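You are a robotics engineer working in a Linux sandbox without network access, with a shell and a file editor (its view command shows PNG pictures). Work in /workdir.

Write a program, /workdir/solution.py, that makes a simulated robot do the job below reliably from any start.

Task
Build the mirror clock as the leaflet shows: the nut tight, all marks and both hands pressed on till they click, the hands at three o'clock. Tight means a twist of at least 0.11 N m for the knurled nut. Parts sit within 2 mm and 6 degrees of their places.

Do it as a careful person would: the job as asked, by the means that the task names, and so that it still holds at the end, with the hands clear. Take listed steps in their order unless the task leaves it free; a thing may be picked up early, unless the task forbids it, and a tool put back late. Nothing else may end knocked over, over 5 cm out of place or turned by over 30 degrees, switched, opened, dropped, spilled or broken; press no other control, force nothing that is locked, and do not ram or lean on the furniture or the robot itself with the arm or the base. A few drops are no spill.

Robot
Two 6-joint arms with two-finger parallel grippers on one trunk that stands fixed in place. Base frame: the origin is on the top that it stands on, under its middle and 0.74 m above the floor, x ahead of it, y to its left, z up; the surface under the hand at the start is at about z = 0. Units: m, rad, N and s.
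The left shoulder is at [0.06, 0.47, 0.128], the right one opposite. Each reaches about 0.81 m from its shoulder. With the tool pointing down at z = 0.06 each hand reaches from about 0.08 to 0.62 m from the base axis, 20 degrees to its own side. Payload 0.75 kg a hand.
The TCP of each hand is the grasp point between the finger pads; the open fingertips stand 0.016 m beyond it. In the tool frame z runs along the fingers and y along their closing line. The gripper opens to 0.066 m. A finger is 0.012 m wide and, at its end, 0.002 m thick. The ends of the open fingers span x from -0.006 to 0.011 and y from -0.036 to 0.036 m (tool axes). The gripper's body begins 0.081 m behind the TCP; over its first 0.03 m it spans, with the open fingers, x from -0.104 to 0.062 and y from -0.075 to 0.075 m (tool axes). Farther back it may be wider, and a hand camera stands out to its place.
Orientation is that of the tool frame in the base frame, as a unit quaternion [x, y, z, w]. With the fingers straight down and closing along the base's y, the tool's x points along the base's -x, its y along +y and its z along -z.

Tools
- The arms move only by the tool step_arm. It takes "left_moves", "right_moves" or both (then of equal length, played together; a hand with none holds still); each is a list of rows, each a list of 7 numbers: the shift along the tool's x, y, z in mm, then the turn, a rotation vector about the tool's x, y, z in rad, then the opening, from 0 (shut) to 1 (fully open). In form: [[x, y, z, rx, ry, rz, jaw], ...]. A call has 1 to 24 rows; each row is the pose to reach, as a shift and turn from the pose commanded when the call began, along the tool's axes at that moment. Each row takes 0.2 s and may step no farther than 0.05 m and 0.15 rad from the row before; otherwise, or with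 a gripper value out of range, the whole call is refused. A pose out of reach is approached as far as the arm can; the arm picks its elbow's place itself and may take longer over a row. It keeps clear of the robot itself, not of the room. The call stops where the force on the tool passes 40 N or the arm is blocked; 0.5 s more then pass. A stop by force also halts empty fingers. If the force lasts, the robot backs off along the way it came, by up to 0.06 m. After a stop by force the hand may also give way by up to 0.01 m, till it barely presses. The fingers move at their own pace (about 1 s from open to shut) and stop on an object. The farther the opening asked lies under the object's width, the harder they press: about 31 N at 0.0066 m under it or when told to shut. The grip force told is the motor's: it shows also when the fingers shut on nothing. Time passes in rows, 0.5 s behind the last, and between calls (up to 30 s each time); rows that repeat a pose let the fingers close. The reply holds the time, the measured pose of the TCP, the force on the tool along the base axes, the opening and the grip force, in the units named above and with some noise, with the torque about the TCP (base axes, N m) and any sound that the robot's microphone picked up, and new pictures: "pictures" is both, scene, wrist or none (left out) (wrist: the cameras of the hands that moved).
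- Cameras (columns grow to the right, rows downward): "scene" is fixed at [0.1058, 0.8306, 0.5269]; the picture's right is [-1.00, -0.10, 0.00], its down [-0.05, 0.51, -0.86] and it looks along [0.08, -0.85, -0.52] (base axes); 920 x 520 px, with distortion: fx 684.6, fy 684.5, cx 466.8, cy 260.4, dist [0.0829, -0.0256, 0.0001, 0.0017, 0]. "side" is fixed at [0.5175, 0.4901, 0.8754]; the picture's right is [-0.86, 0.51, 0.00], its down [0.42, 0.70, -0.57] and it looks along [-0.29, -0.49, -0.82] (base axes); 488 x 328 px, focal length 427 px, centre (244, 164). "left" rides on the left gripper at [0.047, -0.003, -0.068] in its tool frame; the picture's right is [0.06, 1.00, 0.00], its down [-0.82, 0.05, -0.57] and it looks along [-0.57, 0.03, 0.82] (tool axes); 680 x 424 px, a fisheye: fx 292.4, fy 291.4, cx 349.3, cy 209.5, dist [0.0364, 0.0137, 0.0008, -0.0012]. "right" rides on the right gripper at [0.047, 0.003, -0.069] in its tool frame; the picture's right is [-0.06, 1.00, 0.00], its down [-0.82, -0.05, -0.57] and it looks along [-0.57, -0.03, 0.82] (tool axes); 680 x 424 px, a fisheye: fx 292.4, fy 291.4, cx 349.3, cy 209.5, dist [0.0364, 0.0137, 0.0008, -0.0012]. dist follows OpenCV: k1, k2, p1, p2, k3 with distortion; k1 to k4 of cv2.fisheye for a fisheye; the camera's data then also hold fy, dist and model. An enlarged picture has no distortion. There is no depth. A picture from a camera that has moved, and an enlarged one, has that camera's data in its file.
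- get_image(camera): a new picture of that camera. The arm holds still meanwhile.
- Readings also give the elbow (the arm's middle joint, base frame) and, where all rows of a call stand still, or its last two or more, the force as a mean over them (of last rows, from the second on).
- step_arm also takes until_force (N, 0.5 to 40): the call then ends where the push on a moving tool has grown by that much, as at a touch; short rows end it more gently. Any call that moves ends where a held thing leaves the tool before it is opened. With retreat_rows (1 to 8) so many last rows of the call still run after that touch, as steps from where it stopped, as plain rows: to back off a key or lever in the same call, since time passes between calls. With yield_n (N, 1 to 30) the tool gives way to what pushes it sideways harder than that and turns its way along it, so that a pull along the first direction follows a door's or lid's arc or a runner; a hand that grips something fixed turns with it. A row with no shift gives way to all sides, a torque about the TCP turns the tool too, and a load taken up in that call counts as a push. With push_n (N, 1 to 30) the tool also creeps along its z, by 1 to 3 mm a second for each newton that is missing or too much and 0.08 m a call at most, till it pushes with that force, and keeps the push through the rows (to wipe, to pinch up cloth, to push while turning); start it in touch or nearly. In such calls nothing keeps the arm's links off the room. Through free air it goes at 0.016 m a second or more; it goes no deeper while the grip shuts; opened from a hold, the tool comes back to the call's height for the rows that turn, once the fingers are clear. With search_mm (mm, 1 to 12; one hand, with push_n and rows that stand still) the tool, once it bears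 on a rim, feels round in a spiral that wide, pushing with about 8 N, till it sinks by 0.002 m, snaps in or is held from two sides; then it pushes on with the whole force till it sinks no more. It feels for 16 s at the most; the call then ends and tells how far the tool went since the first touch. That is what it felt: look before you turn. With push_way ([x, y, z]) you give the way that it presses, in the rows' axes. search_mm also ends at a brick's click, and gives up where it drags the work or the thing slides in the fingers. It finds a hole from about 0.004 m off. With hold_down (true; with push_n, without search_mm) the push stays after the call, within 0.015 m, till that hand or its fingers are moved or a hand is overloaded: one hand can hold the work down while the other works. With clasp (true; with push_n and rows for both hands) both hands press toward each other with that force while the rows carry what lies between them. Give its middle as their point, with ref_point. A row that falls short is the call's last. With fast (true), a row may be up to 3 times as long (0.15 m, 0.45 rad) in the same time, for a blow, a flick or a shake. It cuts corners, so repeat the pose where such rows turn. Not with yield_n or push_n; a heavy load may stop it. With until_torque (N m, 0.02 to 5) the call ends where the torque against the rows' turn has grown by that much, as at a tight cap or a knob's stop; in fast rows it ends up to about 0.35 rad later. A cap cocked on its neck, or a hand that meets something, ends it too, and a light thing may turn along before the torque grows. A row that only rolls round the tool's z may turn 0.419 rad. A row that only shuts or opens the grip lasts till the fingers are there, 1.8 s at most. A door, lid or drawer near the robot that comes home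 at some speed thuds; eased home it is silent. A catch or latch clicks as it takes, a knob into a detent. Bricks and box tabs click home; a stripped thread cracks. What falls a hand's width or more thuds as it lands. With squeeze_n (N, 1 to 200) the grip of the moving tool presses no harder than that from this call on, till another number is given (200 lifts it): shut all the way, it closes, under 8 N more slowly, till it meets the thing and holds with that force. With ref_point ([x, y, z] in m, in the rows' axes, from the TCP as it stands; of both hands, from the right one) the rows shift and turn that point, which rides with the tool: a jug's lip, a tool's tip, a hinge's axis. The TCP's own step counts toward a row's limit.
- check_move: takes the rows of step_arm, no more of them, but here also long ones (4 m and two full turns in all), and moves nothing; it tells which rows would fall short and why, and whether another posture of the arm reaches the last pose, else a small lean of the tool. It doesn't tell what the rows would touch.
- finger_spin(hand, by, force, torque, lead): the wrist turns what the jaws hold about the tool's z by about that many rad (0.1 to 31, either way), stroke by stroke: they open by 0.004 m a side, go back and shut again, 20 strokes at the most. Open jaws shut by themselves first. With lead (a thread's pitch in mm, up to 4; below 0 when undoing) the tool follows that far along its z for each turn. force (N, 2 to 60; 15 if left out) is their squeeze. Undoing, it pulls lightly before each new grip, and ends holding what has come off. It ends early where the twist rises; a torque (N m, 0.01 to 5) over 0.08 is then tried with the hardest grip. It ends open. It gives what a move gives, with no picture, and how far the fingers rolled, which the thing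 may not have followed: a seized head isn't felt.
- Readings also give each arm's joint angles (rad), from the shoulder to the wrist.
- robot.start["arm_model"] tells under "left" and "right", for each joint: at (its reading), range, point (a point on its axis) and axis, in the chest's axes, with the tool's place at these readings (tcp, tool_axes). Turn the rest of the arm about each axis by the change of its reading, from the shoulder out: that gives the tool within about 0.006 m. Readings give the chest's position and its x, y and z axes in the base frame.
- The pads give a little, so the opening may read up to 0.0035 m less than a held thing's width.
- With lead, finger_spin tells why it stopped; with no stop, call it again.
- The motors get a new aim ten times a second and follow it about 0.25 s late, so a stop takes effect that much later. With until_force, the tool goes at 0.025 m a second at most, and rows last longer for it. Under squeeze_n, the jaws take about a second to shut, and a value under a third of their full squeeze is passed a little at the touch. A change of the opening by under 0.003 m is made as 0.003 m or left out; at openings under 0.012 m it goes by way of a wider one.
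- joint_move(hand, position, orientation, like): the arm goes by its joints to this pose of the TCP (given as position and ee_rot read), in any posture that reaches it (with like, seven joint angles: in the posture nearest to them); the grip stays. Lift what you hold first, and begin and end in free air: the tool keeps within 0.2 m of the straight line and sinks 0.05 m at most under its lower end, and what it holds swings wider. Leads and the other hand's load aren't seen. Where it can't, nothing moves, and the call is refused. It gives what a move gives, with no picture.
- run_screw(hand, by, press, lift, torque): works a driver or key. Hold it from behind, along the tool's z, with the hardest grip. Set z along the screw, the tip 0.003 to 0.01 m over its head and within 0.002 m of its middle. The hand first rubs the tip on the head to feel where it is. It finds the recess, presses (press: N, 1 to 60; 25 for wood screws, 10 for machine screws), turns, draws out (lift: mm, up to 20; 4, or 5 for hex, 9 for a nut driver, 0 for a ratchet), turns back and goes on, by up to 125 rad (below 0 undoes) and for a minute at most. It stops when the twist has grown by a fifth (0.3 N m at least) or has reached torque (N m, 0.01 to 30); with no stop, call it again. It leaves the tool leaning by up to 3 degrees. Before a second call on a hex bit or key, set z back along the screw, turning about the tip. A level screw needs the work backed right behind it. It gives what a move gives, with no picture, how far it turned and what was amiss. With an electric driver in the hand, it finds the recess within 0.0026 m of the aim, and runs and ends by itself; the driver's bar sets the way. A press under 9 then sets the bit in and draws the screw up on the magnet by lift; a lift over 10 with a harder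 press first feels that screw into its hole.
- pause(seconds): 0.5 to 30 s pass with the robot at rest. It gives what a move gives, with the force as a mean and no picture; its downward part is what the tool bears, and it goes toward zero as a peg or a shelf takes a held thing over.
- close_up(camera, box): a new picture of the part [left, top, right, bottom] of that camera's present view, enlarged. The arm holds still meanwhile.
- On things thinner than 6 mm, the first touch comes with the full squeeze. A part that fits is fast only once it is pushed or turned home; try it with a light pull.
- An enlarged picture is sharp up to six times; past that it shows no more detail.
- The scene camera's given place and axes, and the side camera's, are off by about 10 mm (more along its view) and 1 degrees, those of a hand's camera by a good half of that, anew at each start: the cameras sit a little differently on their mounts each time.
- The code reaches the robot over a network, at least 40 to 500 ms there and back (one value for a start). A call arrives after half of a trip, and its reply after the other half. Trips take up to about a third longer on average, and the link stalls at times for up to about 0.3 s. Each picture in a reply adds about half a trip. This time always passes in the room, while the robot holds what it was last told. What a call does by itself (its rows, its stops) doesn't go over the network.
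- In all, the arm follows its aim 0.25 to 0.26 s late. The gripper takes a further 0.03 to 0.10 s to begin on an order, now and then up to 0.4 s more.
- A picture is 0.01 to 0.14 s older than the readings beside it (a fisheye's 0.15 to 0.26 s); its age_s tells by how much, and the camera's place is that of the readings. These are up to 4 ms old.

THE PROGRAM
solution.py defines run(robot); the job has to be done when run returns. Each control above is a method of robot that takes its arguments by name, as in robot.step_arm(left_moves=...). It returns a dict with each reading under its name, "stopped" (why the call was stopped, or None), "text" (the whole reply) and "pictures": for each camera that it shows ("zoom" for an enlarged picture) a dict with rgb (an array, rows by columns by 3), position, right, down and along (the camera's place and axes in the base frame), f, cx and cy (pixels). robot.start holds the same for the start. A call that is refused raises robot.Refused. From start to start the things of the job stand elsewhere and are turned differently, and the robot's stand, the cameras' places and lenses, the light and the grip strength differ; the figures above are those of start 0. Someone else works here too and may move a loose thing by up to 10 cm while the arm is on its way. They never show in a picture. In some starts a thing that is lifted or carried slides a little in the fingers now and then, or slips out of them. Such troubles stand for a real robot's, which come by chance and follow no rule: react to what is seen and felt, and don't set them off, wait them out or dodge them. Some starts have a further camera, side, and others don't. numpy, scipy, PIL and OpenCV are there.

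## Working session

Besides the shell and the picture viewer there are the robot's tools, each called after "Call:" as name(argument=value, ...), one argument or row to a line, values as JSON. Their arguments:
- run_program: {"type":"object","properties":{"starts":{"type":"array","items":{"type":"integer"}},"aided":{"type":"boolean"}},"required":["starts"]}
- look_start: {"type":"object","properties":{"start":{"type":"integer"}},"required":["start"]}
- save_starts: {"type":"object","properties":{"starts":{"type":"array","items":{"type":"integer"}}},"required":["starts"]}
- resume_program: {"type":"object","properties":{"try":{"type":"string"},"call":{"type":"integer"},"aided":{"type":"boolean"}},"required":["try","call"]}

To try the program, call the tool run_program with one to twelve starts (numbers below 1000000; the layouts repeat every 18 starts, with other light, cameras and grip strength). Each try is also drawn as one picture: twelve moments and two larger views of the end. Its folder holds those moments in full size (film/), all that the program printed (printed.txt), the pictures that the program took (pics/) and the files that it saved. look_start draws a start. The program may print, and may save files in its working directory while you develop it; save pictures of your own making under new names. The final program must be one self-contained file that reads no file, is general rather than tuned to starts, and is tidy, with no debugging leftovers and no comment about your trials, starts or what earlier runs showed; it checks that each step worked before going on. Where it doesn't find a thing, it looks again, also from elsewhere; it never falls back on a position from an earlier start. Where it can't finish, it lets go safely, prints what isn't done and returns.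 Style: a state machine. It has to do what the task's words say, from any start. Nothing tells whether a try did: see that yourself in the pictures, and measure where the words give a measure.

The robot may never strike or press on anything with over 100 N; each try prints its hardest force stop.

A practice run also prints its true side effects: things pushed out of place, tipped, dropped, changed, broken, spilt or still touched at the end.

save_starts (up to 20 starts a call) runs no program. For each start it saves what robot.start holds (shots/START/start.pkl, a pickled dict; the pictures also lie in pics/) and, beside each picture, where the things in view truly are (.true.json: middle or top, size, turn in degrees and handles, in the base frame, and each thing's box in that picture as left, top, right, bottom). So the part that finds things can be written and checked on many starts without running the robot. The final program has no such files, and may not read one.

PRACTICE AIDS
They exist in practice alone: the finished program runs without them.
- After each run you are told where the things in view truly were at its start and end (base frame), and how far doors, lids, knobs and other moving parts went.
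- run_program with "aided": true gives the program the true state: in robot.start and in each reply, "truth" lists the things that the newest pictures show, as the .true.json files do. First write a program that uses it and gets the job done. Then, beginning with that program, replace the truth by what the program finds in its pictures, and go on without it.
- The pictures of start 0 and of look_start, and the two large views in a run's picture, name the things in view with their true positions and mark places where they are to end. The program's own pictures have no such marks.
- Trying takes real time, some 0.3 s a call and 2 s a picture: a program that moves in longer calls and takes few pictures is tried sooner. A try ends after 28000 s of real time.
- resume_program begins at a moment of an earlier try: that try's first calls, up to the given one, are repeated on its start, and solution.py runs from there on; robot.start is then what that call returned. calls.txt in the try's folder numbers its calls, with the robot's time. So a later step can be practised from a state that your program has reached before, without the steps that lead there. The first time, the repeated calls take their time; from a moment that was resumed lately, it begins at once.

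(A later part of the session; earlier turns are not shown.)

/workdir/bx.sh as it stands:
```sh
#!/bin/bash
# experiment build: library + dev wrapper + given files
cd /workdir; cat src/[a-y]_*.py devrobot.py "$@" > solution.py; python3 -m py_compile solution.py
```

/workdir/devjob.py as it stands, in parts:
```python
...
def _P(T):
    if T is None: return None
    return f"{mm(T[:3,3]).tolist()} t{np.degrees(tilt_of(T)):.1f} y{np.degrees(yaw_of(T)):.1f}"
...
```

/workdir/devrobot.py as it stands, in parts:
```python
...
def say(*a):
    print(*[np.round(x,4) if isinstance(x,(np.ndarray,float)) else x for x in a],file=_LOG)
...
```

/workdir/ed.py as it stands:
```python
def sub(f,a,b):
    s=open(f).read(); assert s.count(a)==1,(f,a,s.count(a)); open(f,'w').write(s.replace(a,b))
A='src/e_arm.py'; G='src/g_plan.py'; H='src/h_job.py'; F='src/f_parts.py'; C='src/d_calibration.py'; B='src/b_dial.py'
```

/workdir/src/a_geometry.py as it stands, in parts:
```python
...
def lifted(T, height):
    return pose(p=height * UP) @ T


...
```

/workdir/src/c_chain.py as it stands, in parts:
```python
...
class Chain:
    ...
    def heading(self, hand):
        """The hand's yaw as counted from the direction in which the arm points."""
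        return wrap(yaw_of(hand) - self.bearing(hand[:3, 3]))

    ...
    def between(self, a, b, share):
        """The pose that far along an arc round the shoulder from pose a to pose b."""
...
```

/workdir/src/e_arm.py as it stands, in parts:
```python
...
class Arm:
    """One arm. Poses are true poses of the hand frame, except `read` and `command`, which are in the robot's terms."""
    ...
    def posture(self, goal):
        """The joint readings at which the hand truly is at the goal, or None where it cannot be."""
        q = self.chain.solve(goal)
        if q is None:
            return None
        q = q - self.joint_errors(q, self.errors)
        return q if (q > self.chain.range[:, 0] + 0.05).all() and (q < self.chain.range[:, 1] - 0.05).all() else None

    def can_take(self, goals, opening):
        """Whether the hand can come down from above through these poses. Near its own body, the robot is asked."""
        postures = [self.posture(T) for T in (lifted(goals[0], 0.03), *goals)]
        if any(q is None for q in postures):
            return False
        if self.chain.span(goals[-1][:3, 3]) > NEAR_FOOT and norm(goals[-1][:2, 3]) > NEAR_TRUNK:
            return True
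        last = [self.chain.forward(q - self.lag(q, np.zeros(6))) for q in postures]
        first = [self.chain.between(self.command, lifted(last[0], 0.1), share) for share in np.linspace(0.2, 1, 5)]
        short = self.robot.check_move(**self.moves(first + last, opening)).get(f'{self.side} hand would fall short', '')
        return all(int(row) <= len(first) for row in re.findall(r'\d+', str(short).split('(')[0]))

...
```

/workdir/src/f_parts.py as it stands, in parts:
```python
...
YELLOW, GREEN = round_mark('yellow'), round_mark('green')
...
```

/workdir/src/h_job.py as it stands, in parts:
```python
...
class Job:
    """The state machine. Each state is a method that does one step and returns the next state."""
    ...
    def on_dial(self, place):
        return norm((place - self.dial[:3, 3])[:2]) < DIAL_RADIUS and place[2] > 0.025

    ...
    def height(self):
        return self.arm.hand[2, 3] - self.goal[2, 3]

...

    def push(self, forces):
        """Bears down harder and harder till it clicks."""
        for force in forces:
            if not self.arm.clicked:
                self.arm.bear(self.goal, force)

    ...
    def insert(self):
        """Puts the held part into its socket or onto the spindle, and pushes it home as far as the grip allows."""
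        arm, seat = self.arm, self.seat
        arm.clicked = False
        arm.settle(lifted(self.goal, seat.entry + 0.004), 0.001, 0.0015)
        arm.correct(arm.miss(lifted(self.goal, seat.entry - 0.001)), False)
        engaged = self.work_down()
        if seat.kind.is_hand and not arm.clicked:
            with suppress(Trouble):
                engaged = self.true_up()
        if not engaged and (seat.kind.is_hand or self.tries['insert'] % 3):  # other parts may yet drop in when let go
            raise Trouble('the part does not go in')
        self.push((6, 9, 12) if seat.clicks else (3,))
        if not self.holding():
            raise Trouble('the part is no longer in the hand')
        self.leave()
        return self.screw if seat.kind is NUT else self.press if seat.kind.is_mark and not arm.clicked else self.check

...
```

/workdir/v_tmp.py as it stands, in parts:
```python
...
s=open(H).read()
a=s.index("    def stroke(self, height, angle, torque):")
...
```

```bash
cd /workdir; for r in 64 12 42 55 46 49; do grep XX runs/025_start$r/log.txt | tail -1; done; grep -v '^  \[' runs/025_start65/log.txt | grep -v "^dial\|glance" | sed -n 1,400p | cut -c1-330 | awk '/cannot/{c++; if(c>6) next} !/cannot/{c=0} {print}' | head -90
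```

```text
XX [ 0.8442  0.9713 -0.9084  0.7101]
XX [-0.1433 -0.835  -0.5746 -2.4298 -0.8114 -1.8624 -2.8399 -6.8471 -5.9112 -8.2112]
XX [ -3.1999  -7.9185  -9.2398 -10.1249 -13.0407 -14.7668 -17.0112 -22.2635 -22.2827 -24.8056]
XX [ -0.6097  -3.4718   1.0388  -2.2599  -3.4849  -5.1356  -5.1576  -8.9005 -13.4854 -16.2557]
XX [ -1.1634  -3.8738  -3.0065  -2.2965  -5.1604  -6.8723  -7.6549  -8.6669  -9.6064 -10.3174]
XX [-0.4626 -2.471  -0.4189 -3.9775 -2.419 ]
== calibrate l  t0 call0 w0
cal max 1.8 views [5, 5] dial [306.2, -109.8, 36.0] t0.0 y0.0 [-13.7, -7.5, 3.6, 25.1, 13.1, 33.9, -1.3] [-5.4, -1.4, 3.5, 7.9, 10.8, 80.2, 3.3]
== survey l  t59 call33 w141
== choose r  t102 call58 w244
  no grasp
  grasp r c25.8 [171.8, -466.1, 14.7] t34.4 y0.0 head-0.04 w0.022 held [6.8, 0.0, -5.9] t34.4 y0.0
== look r yellow mark at 1 t102 call59 w246 at [174.0, -466.1, 14.0]
recognise yellow mark s0.77 [173.4, -457.6, 13.2] t90.0 y-104.6
   cannot [189.3, -439.6, 55.4] t22.9 y-120.0 head-2.33 right hand would fall short: row 7 (row 7: the arm would meet the robot's body; short by 0.028 m and 0.0 rad; no clear posture reaches the last pose from here)
   cannot [193.1, -433.1, 48.5] t34.4 y-120.0 head-2.37 right hand would fall short: row 7 (row 7: the arm would meet the robot's body; short by 0.029 m and 0.0 rad; no clear posture reaches the last pose from here; it does with the tool turned by [0.087, 0.192, -0.14] rad about the base axes)
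recognise yellow mark s0.84 [173.0, -458.0, 11.4] t90.0 y-83.5
== pick r yellow mark at 1 t125 call73 w299
   cannot [171.8, -466.2, 8.1] t34.4 y7.5 head0.09 right hand would fall short: row 1, 2, 3, 4, 5, 6, 7, 8 (row 1: the arm would meet the robot's body; short by 0.015 m and 0.244 rad; another posture of the arm reaches the last pose)
   cannot [172.2, -466.1, 7.9] t28.6 y7.5 head0.09 right hand would fall short: row 1, 2, 3, 4, 5, 6, 7, 8 (row 1: the arm would meet the robot's body; short by 0.016 m and 0.262 rad; another posture of the arm reaches the last pose)
   cannot [174.8, -470.1, 11.8] t39.6 y-89.1 head-1.56 right hand would fall short: row 1, 2, 3, 4, 5, 6, 7, 8 (row 1: the arm would meet the robot's body; short by 0.02 m and 0.576 rad; no clear posture reaches the last pose from here)
   cannot [172.5, -466.1, 7.7] t22.9 y7.5 head0.09 right hand would fall short: row 1, 2, 3, 4, 5, 6, 7, 8 (row 1: the arm would meet the robot's body; short by 0.016 m and 0.244 rad; another posture of the arm reaches the last pose)
   cannot [174.8, -470.1, 11.8] t39.6 y90.9 head1.59 right hand would fall short: row 6, 7, 8 (row 6: the arm would meet the robot's body; short by 0.005 m and 0.0 rad; no clear posture reaches the last pose from here)
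   cannot [174.6, -469.9, 11.4] t35.0 y-87.9 head-1.54 right hand would fall short: row 1, 2, 3, 4, 5, 6, 7, 8 (row 1: the arm would meet the robot's body; short by 0.021 m and 0.576 rad; no clear posture reaches the last pose from here)
  no grasp
!! pick Trouble('the part is out of reach')
yellow mark at 1, pick: the part is out of reach
== recover r yellow mark at 1 t125 call113 w396
   cannot [192.2, -485.7, 124.0] t0.0 y-45.0 head-0.67 right hand would fall short: row 5, 6, 7 (row 5: joint 6 at its end (1 is at the shoulder); short by 0.019 m and 2.862 rad; another posture of the arm reaches the last pose)
   cannot [199.4, -492.9, 125.4] t11.5 y-45.0 head-0.62 right hand would fall short: row 5, 6, 7 (row 5: joint 6 at its end (1 is at the shoulder); short by 0.019 m and 2.915 rad; another posture of the arm reaches the last pose)
== choose r yellow mark at 1 t158 call126 w432
  no grasp
  grasp r c0.0 [329.6, -453.4, 14.0] t0.0 y0.0 head-0.06 w0.022 held [0.0, 0.0, -8.0] t0.0 y0.0
== look r yellow mark at 1 t158 call126 w432 at [329.6, -453.4, 14.0]
recognise nut s0.82 [330.3, -451.1, 7.5] t36.3 y1.3
== choose r yellow mark at 1 t163 call130 w444
  no grasp
  grasp r c56.7 [171.8, -466.2, 8.1] t34.4 y7.5 head0.09 w0.016 held [-0.0, 8.0, 4.0] t90.0 y-56.6
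== look r yellow mark at 1 t163 call131 w446 at [174.1, -465.9, 11.4]
recognise yellow mark s0.89 [175.2, -473.1, 13.1] t89.4 y114.5
recognise yellow mark s0.78 [172.7, -457.9, 11.7] t90.0 y-83.0
== pick r yellow mark at 1 t186 call143 w487
   cannot [171.5, -466.1, 8.4] t34.4 y7.3 head0.09 right hand would fall short: row 1, 2, 3, 4, 5, 6, 7, 8 (row 1: the arm would meet the robot's body; short by 0.027 m and 0.454 rad; another posture of the arm reaches the last pose)
   cannot [171.8, -466.1, 8.2] t28.6 y7.3 head0.09 right hand would fall short: row 1, 2, 3, 4, 5, 6, 7, 8 (row 1: the arm would meet the robot's body; short by 0.027 m and 0.454 rad; another posture of the arm reaches the last pose)
   cannot [174.3, -469.9, 11.9] t39.3 y-89.0 head-1.56 right hand would fall short: row 1, 2, 3, 4, 5, 6, 7, 8 (row 1: the arm would meet the robot's body; short by 0.026 m and 0.785 rad; no clear posture reaches the last pose from here)
   cannot [172.2, -466.0, 8.0] t22.9 y7.3 head0.09 right hand would fall short: row 1, 2, 3, 4, 5, 6, 7, 8 (row 1: the arm would meet the robot's body; short by 0.027 m and 0.436 rad; another posture of the arm reaches the last pose)
   cannot [174.3, -469.9, 11.9] t39.3 y91.0 head1.58 right hand would fall short: row 6, 7, 8 (row 6: the arm would meet the robot's body; short by 0.008 m and 0.0 rad; no clear posture reaches the last pose from here)
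   cannot [174.1, -469.7, 11.5] t34.6 y-87.9 head-1.54 right hand would fall short: row 1, 2, 3, 4, 5, 6, 7, 8 (row 1: the arm would meet the robot's body; short by 0.027 m and 0.785 rad; no clear posture reaches the last pose from here)
  no grasp
!! pick Trouble('the part is out of reach')
yellow mark at 1, pick: the part is out of reach
== recover r yellow mark at 1 t186 call183 w577
== choose r yellow mark at 1 t219 call194 w611
  no grasp
  grasp r c57.0 [171.5, -466.1, 8.4] t34.4 y7.3 head0.09 w0.016 held [0.0, 8.0, 4.0] t90.0 y-55.9
== look r yellow mark at 1 t219 call195 w612 at [173.7, -465.8, 11.7]
recognise yellow mark s0.81 [175.4, -473.2, 12.8] t89.3 y78.4
   cannot [189.0, -439.4, 53.1] t22.9 y-120.0 head-2.33 right hand would fall short: row 7 (row 7: the arm would meet the robot's body; short by 0.029 m and 0.0 rad; no clear posture reaches the last pose from here)
recognise yellow mark s0.86 [172.6, -457.9, 11.5] t90.0 y-82.8
== pick r yellow mark at 1 t242 call208 w661
   cannot [171.4, -466.1, 8.2] t34.4 y7.5 head0.09 right hand would fall short: row 1, 2, 3, 4, 5, 6, 7, 8 (row 1: the arm would meet the robot's body; short by 0.017 m and 0.262 rad; another posture of the arm reaches the last pose)
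   cannot [171.8, -466.1, 8.0] t28.6 y7.5 head0.09 right hand would fall short: row 1, 2, 3, 4, 5, 6, 7, 8 (row 1: the arm would meet the robot's body; short by 0.017 m and 0.262 rad; another posture of the arm reaches the last pose)
   cannot [174.3, -469.9, 11.7] t39.3 y-88.8 head-1.55 right hand would fall short: row 1, 2, 3, 4, 5, 6, 7, 8 (row 1: the arm would meet the robot's body; short by 0.021 m and 0.593 rad; no clear posture reaches the last pose from here)
   cannot [172.1, -466.0, 7.8] t22.9 y7.5 head0.09 right hand would fall short: row 1, 2, 3, 4, 5, 6, 7, 8 (row 1: the arm would meet the robot's body; short by 0.018 m and 0.279 rad; another posture of the arm reaches the last pose)
   cannot [174.3, -469.9, 11.7] t39.3 y91.2 head1.59 right hand would fall short: row 6, 7, 8 (row 6: the arm would meet the robot's body; short by 0.008 m and 0.0 rad; no clear posture reaches the last pose from here)
   cannot [174.1, -469.7, 11.3] t34.6 y-87.7 head-1.54 right hand would fall short: row 1, 2, 3, 4, 5, 6, 7, 8 (row 1: the arm would meet the robot's body; short by 0.022 m and 0.593 rad; no clear posture reaches the last pose from here)
  no grasp
!! pick Trouble('the part is out of reach')
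yellow mark at 1, pick: the part is out of reach
== recover r yellow mark at 1 t242 call248 w768
== choose r yellow mark at 1 t280 call260 w822
  no grasp
  grasp r c57.0 [171.4, -466.1, 8.2] t34.4 y7.5 head0.09 w0.016 held [0.0, 8.0, 4.0] t90.0 y-55.9
== look r yellow mark at 1 t280 call261 w823 at [173.7, -465.8, 11.5]
recognise yellow mark s0.87 [175.3, -473.0, 13.0] t89.7 y81.2
   cannot [188.9, -439.4, 52.8] t22.9 y-120.0 head-2.33 right hand would fall short: row 7 (row 7: the arm would meet the robot's body; short by 0.031 m and 0.0 rad; no clear posture reaches the last pose from here)
recognise yellow mark s0.85 [172.5, -458.0, 11.4] t90.0 y-82.4
== pick r yellow mark at 1 t303 call274 w871
   cannot [171.3, -466.3, 8.1] t34.4 y7.5 head0.10 right hand would fall short: row 1, 2, 3, 4, 5, 6, 7, 8 (row 1: the arm would meet the robot's body; short by 0.016 m and 0.262 rad; another posture of the arm reaches the last pose)
   cannot [171.6, -466.2, 7.9] t28.6 y7.5 head0.10 right hand would fall short: row 1, 2, 3, 4, 5, 6, 7, 8 (row 1: the arm would meet the robot's body; short by 0.016 m and 0.262 rad; another posture of the arm reaches the last pose)
   cannot [174.1, -470.0, 11.5] t39.1 y-88.7 head-1.55 right hand would fall short: row 1, 2, 3, 4, 5, 6, 7, 8 (row 1: the arm would meet the robot's body; short by 0.021 m and 0.593 rad; no clear posture reaches the last pose from here)
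   cannot [172.0, -466.2, 7.7] t22.9 y7.5 head0.09 right hand would fall short: row 1, 2, 3, 4, 5, 6, 7, 8 (row 1: the arm would meet the robot's body; short by 0.017 m and 0.262 rad; another posture of the arm reaches the last pose)
   cannot [174.1, -470.0, 11.5] t39.1 y91.3 head1.59 right hand would fall short: row 6, 7, 8 (row 6: the arm would meet the robot's body; short by 0.008 m and 0.0 rad; no clear posture reaches the last pose from here)
   cannot [173.9, -469.8, 11.1] t34.4 y-87.6 head-1.53 right hand would fall short: row 1, 2, 3, 4, 5, 6, 7, 8 (row 1: the arm would meet the robot's body; short by 0.022 m and 0.593 rad; no clear posture reaches the last pose from here)
  no grasp
!! pick Trouble('the part is out of reach')
yellow mark at 1, pick: the part is out of reach
== recover r yellow mark at 1 t303 call314 w968
== choose r yellow mark at 1 t341 call326 w1016
  no grasp
  grasp r c57.2 [171.3, -466.3, 8.1] t34.4 y7.5 head0.10 w0.016 held [0.0, 8.0, 4.0] t90.0 y-55.5
== look r yellow mark at 1 t341 call327 w1018 at [173.5, -466.0, 11.4]
recognise yellow mark s0.77 [175.2, -473.0, 12.9] t89.2 y77.5
   cannot [188.8, -439.5, 52.8] t22.9 y-120.0 head-2.33 right hand would fall short: row 7 (row 7: the arm would meet the robot's body; short by 0.031 m and 0.0 rad; no clear posture reaches the last pose from here)
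recognise yellow mark s0.84 [172.4, -457.7, 11.4] t90.0 y-82.1
== pick r yellow mark at 1 t363 call340 w1066
```

```bash
cd /workdir && tail -32 runs/025_start65/log.txt | cut -c1-220; grep -v '^  \[' runs/025_start47/log.txt | grep -v "^dial\|glance" | cut -c1-250 | awk '/cannot/{c++; if(c>3) next} !/cannot/{c=0} {print}' | head -70
```

```text
  File "solution.py", line 1790, in pick
    if not self.take():
           ~~~~~~~~~^^
  File "solution.py", line 1781, in take
    arm.bear(arm.hand, 0)
    ~~~~~~~~^^^^^^^^^^^^^
  File "solution.py", line 2148, in g
    try: r=f(*a,**k)
           ~^^^^^^^^
  File "solution.py", line 804, in bear
    self.play(list(self.chain.forward(np.linspace(now, aim, rows + 1)[1:])), **options)
    ~~~~~~~~~^^^^^^^^^^^^^^^^^^^^^^^^^^^^^^^^^^^^^^^^^^^^^^^^^^^^^^^^^^^^^^^^^^^^^^^^^^
  File "solution.py", line 679, in play
    self.take(self.robot.step_arm(**self.moves(part, self.opening), **options))
              ~~~~~~~~~~~~~~~~~~~^^^^^^^^^^^^^^^^^^^^^^^^^^^^^^^^^^^^^^^^^^^^^
  File "solution.py", line 2117, in call
    if s.t>LIMIT: raise Limit('dev time limit')
                  ^^^^^^^^^^^^^^^^^^^^^^^^^^^^^
<run_path>.Limit: dev time limit

     ~^^^^^^^^
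  File "solution.py", line 804, in bear
    self.play(list(self.chain.forward(np.linspace(now, aim, rows + 1)[1:])), **options)
    ~~~~~~~~~^^^^^^^^^^^^^^^^^^^^^^^^^^^^^^^^^^^^^^^^^^^^^^^^^^^^^^^^^^^^^^^^^^^^^^^^^^
  File "solution.py", line 679, in play
    self.take(self.robot.step_arm(**self.moves(part, self.opening), **options))
              ~~~~~~~~~~~~~~~~~~~^^^^^^^^^^^^^^^^^^^^^^^^^^^^^^^^^^^^^^^^^^^^^
  File "solution.py", line 2117, in call
    if s.t>LIMIT: raise Limit('dev time limit')
                  ^^^^^^^^^^^^^^^^^^^^^^^^^^^^^
<run_path>.Limit: dev time limit

== calibrate l  t0 call0 w0
cal max 2.3 views [5, 5] dial [307.4, -109.9, 36.0] t0.0 y-0.1 [-15.3, -11.3, 9.3, 26.5, 9.8, 31.3, 1.3] [-6.5, 0.6, 1.5, 7.6, 10.9, 82.6, 2.0]
== survey l  t54 call33 w132
== choose r  t92 call58 w223
  no grasp
  grasp r c25.1 [172.5, -465.7, 14.7] t34.4 y0.0 head-0.04 w0.022 held [6.8, 0.0, -5.9] t34.4 y0.0
== look r yellow mark at 1 t92 call59 w225 at [174.8, -465.7, 14.0]
recognise yellow mark s0.87 [176.7, -473.7, 12.7] t89.3 y78.4
recognise yellow mark s0.78 [173.1, -458.9, 11.4] t90.2 y-79.1
== pick r yellow mark at 1 t112 call71 w271
   cannot [171.9, -467.1, 8.1] t34.4 y7.5 head0.10 right hand would fall short: row 1, 2, 3, 4, 5, 6, 7, 8 (row 1: the arm would meet the robot's body; short by 0.027 m and 0.489 rad; another posture of the arm reaches the last pose)
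   cannot [172.2, -467.1, 7.9] t28.6 y7.4 head0.10 right hand would fall short: row 1, 2, 3, 4, 5, 6, 7, 8 (row 1: the arm would meet the robot's body; short by 0.028 m and 0.489 rad; another posture of the arm reaches the last pose)
   cannot [175.2, -471.2, 12.4] t34.5 y-88.0 head-1.52 right hand would fall short: row 1, 2, 3, 4, 5, 6, 7, 8 (row 1: the arm would meet the robot's body; short by 0.027 m and 0.82 rad; no clear posture reaches the last pose from here)
  no grasp
!! pick Trouble('the part is out of reach')
yellow mark at 1, pick: the part is out of reach
== recover r yellow mark at 1 t112 call119 w378
   cannot [192.8, -487.0, 125.4] t11.5 y-45.0 head-0.66 right hand would fall short: row 5, 6, 7 (row 5: joint 6 at its end (1 is at the shoulder); short by 0.016 m and 2.845 rad; another posture of the arm reaches the last pose)
== choose r yellow mark at 1 t138 call132 w412
  no grasp
  grasp r c0.0 [331.5, -454.1, 14.0] t0.0 y0.0 head-0.06 w0.022 held [0.0, 0.0, -8.0] t0.0 y0.0
== look r yellow mark at 1 t138 call132 w412 at [331.5, -454.1, 14.0]
recognise nut s0.80 [331.9, -451.6, 7.8] t36.5 y0.6
== choose r yellow mark at 1 t142 call136 w422
  no grasp
  grasp r c56.6 [171.9, -467.1, 8.1] t34.4 y7.5 head0.10 w0.016 held [-0.0, 8.0, 4.0] t90.0 y-52.2
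== look r yellow mark at 1 t142 call137 w424 at [174.1, -466.8, 11.4]
recognise yellow mark s0.88 [174.5, -457.8, 12.8] t90.1 y-98.7
recognise yellow mark s0.80 [173.2, -458.8, 11.3] t90.1 y-82.3
== pick r yellow mark at 1 t163 call149 w462
   cannot [172.0, -467.1, 8.0] t34.4 y7.3 head0.10 right hand would fall short: row 1, 2, 3, 4, 5, 6, 7, 8 (row 1: the arm would meet the robot's body; short by 0.029 m and 0.489 rad; another posture of the arm reaches the last pose)
   cannot [172.3, -467.0, 7.8] t28.6 y7.3 head0.10 right hand would fall short: row 1, 2, 3, 4, 5, 6, 7, 8 (row 1: the arm would meet the robot's body; short by 0.029 m and 0.489 rad; another posture of the arm reaches the last pose)
   cannot [172.7, -467.0, 7.6] t22.9 y7.3 head0.10 right hand would fall short: row 1, 2, 3, 4, 5, 6, 7, 8 (row 1: the arm would meet the robot's body; short by 0.029 m and 0.471 rad; another posture of the arm reaches the last pose)
  no grasp
!! pick Trouble('the part is out of reach')
yellow mark at 1, pick: the part is out of reach
== recover r yellow mark at 1 t163 call189 w545
   cannot [193.7, -488.3, 125.4] t11.5 y-45.0 head-0.65 right hand would fall short: row 5, 6, 7 (row 5: joint 6 at its end (1 is at the shoulder); short by 0.018 m and 2.862 rad; another posture of the arm reaches the last pose)
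== choose r yellow mark at 1 t186 call201 w575
  no grasp
  grasp r c56.6 [172.0, -467.1, 8.0] t34.4 y7.3 head0.10 w0.016 held [-0.0, 8.0, 4.0] t90.0 y-55.2
== look r yellow mark at 1 t186 call202 w575 at [174.2, -466.8, 11.3]
recognise yellow mark s0.86 [176.5, -473.8, 12.5] t89.6 y112.5
recognise yellow mark s0.79 [173.6, -459.0, 11.4] t90.1 y-72.2
== pick r yellow mark at 1 t206 call214 w617
   cannot [172.3, -467.3, 8.1] t34.4 y7.2 head0.10 right hand would fall short: row 1, 2, 3, 4, 5, 6, 7, 8 (row 1: the arm would meet the robot's body; short by 0.028 m and 0.489 rad; another posture of the arm reaches the last pose)
   cannot [172.7, -467.2, 7.9] t28.6 y7.2 head0.10 right hand would fall short: row 1, 2, 3, 4, 5, 6, 7, 8 (row 1: the arm would meet the robot's body; short by 0.028 m and 0.489 rad; another posture of the arm reaches the last pose)
   cannot [173.0, -467.2, 7.7] t22.9 y7.2 head0.10 right hand would fall short: row 1, 2, 3, 4, 5, 6, 7, 8 (row 1: the arm would meet the robot's body; short by 0.029 m and 0.471 rad; no clear posture reaches the last pose from here; it does with the
  no grasp
!! pick Trouble('the part is out of reach')
yellow mark at 1, pick: the part is out of reach
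== recover r yellow mark at 1 t206 call254 w716
   cannot [192.9, -486.8, 125.4] t11.5 y-45.0 head-0.66 right hand would fall short: row 5, 6, 7 (row 5: joint 6 at its end (1 is at the shoulder); short by 0.016 m and 2.862 rad; another posture of the arm reaches the last pose)
== choose r yellow mark at 1 t230 call267 w753
  no grasp
  grasp r c56.2 [172.3, -467.3, 8.1] t34.4 y7.2 head0.10 w0.016 held [-0.0, 8.0, 4.0] t90.0 y-45.0
== look r yellow mark at 1 t230 call268 w754 at [174.6, -467.0, 11.4]
recognise yellow mark s0.88 [176.4, -473.5, 12.8] t89.3 y79.1
recognise yellow mark s0.83 [173.4, -459.0, 11.5] t90.1 y-86.6
== pick r yellow mark at 1 t250 call280 w797
   cannot [172.2, -467.2, 8.2] t34.4 y7.5 head0.11 right hand would fall short: row 1, 2, 3, 4, 5, 6, 7, 8 (row 1: the arm would meet the robot's body; short by 0.025 m and 0.436 rad; another posture of the arm reaches the last pose)
   cannot [172.6, -467.2, 7.9] t28.6 y7.5 head0.10 right hand would fall short: row 1, 2, 3, 4, 5, 6, 7, 8 (row 1: the arm would meet the robot's body; short by 0.026 m and 0.436 rad; another posture of the arm reaches the last pose)
   cannot [175.7, -471.7, 12.7] t41.1 y-90.1 head-1.56 right hand would fall short: row 1, 2, 3, 4, 5, 6, 7, 8 (row 1: the arm would meet the robot's body; short by 0.026 m and 0.75 rad; no clear posture reaches the last pose from here)
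  no grasp
!! pick Trouble('the part is out of reach')
yellow mark at 1, pick: the part is out of reach
== recover r yellow mark at 1 t250 call324 w907
   cannot [196.3, -489.4, 125.4] t11.5 y-45.0 head-0.64 right hand would fall short: row 5, 6, 7 (row 5: joint 6 at its end (1 is at the shoulder); short by 0.018 m and 2.862 rad; another posture of the arm reaches the last pose)
== choose r yellow mark at 1 t274 call336 w940
  no grasp
```

```bash
cd /workdir && python3 - <<'E'
from ed import *
sub(A,"""        first = [self.chain.between(self.command, lifted(last[0], 0.1), share) for share in np.linspace(0.2, 1, 5)]
""","""        top = lifted(last[0], 0.1)
        raised = lifted(self.command, max(top[2, 3] - self.command[2, 3], 0))
        first = [self.chain.between(raised, top, share) for share in np.linspace(0, 1, 7)]
""")
sub(H,'''    def push(self, forces):
        """Bears down harder and harder till it clicks."""
        for force in forces:
            if not self.arm.clicked:
''','''    def push(self, forces):
        """Bears down harder and harder till it clicks, or till the part slides in the fingers."""
        for force in forces:
            if not self.arm.clicked and (self.held is None or self.height() > -0.0015):
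''')
sub(H,"self.push((6, 9, 12) if seat.clicks else (3,))","self.push((6, 9, 12, 15, 18, 21) if seat.kind.is_hand else (6, 9, 12) if seat.clicks else (3,))")
E
cat > o_x.py <<'E'
ONLY=None
LIMIT=480
_cal=Job.calibrate
def calibrate(s):
    r=_cal(s)
    s.far=s.dial[1,3]<-0.095
    s.todo=[x for x in s.todo if (x.kind in (YELLOW,GREEN) if s.far else x.kind.is_hand)]
    if s.far:
        s.todo=[x for x in s.todo if (s.dial@x.place)[1,3]<s.dial[1,3]][1:3]
    return r
Job.calibrate=calibrate
_gl=Job.glance
def glance(s):
    r=_gl(s)
    if s.far: s.things=[t for t in s.things if t.place[1]<-0.4 or s.on_dial(t.place)]
    return r
Job.glance=glance
_ct=Arm.can_take
def can_take(a,goals,opening):
    n=a.robot.n; r=_ct(a,goals,opening)
    if not r: say('   cannot',_P(goals[-1]),f'head{a.chain.heading(goals[-1]):.2f}',a.robot.last['text'][:260].replace('\n',' / ') if a.robot.n>n else [None if a.posture(T) is None else 'ok' for T in (lifted(goals[0],0.03),*goals)])
    return r
Arm.can_take=can_take
E
./bx.sh devjob.py o_x.py
```

```text
(no output)
```

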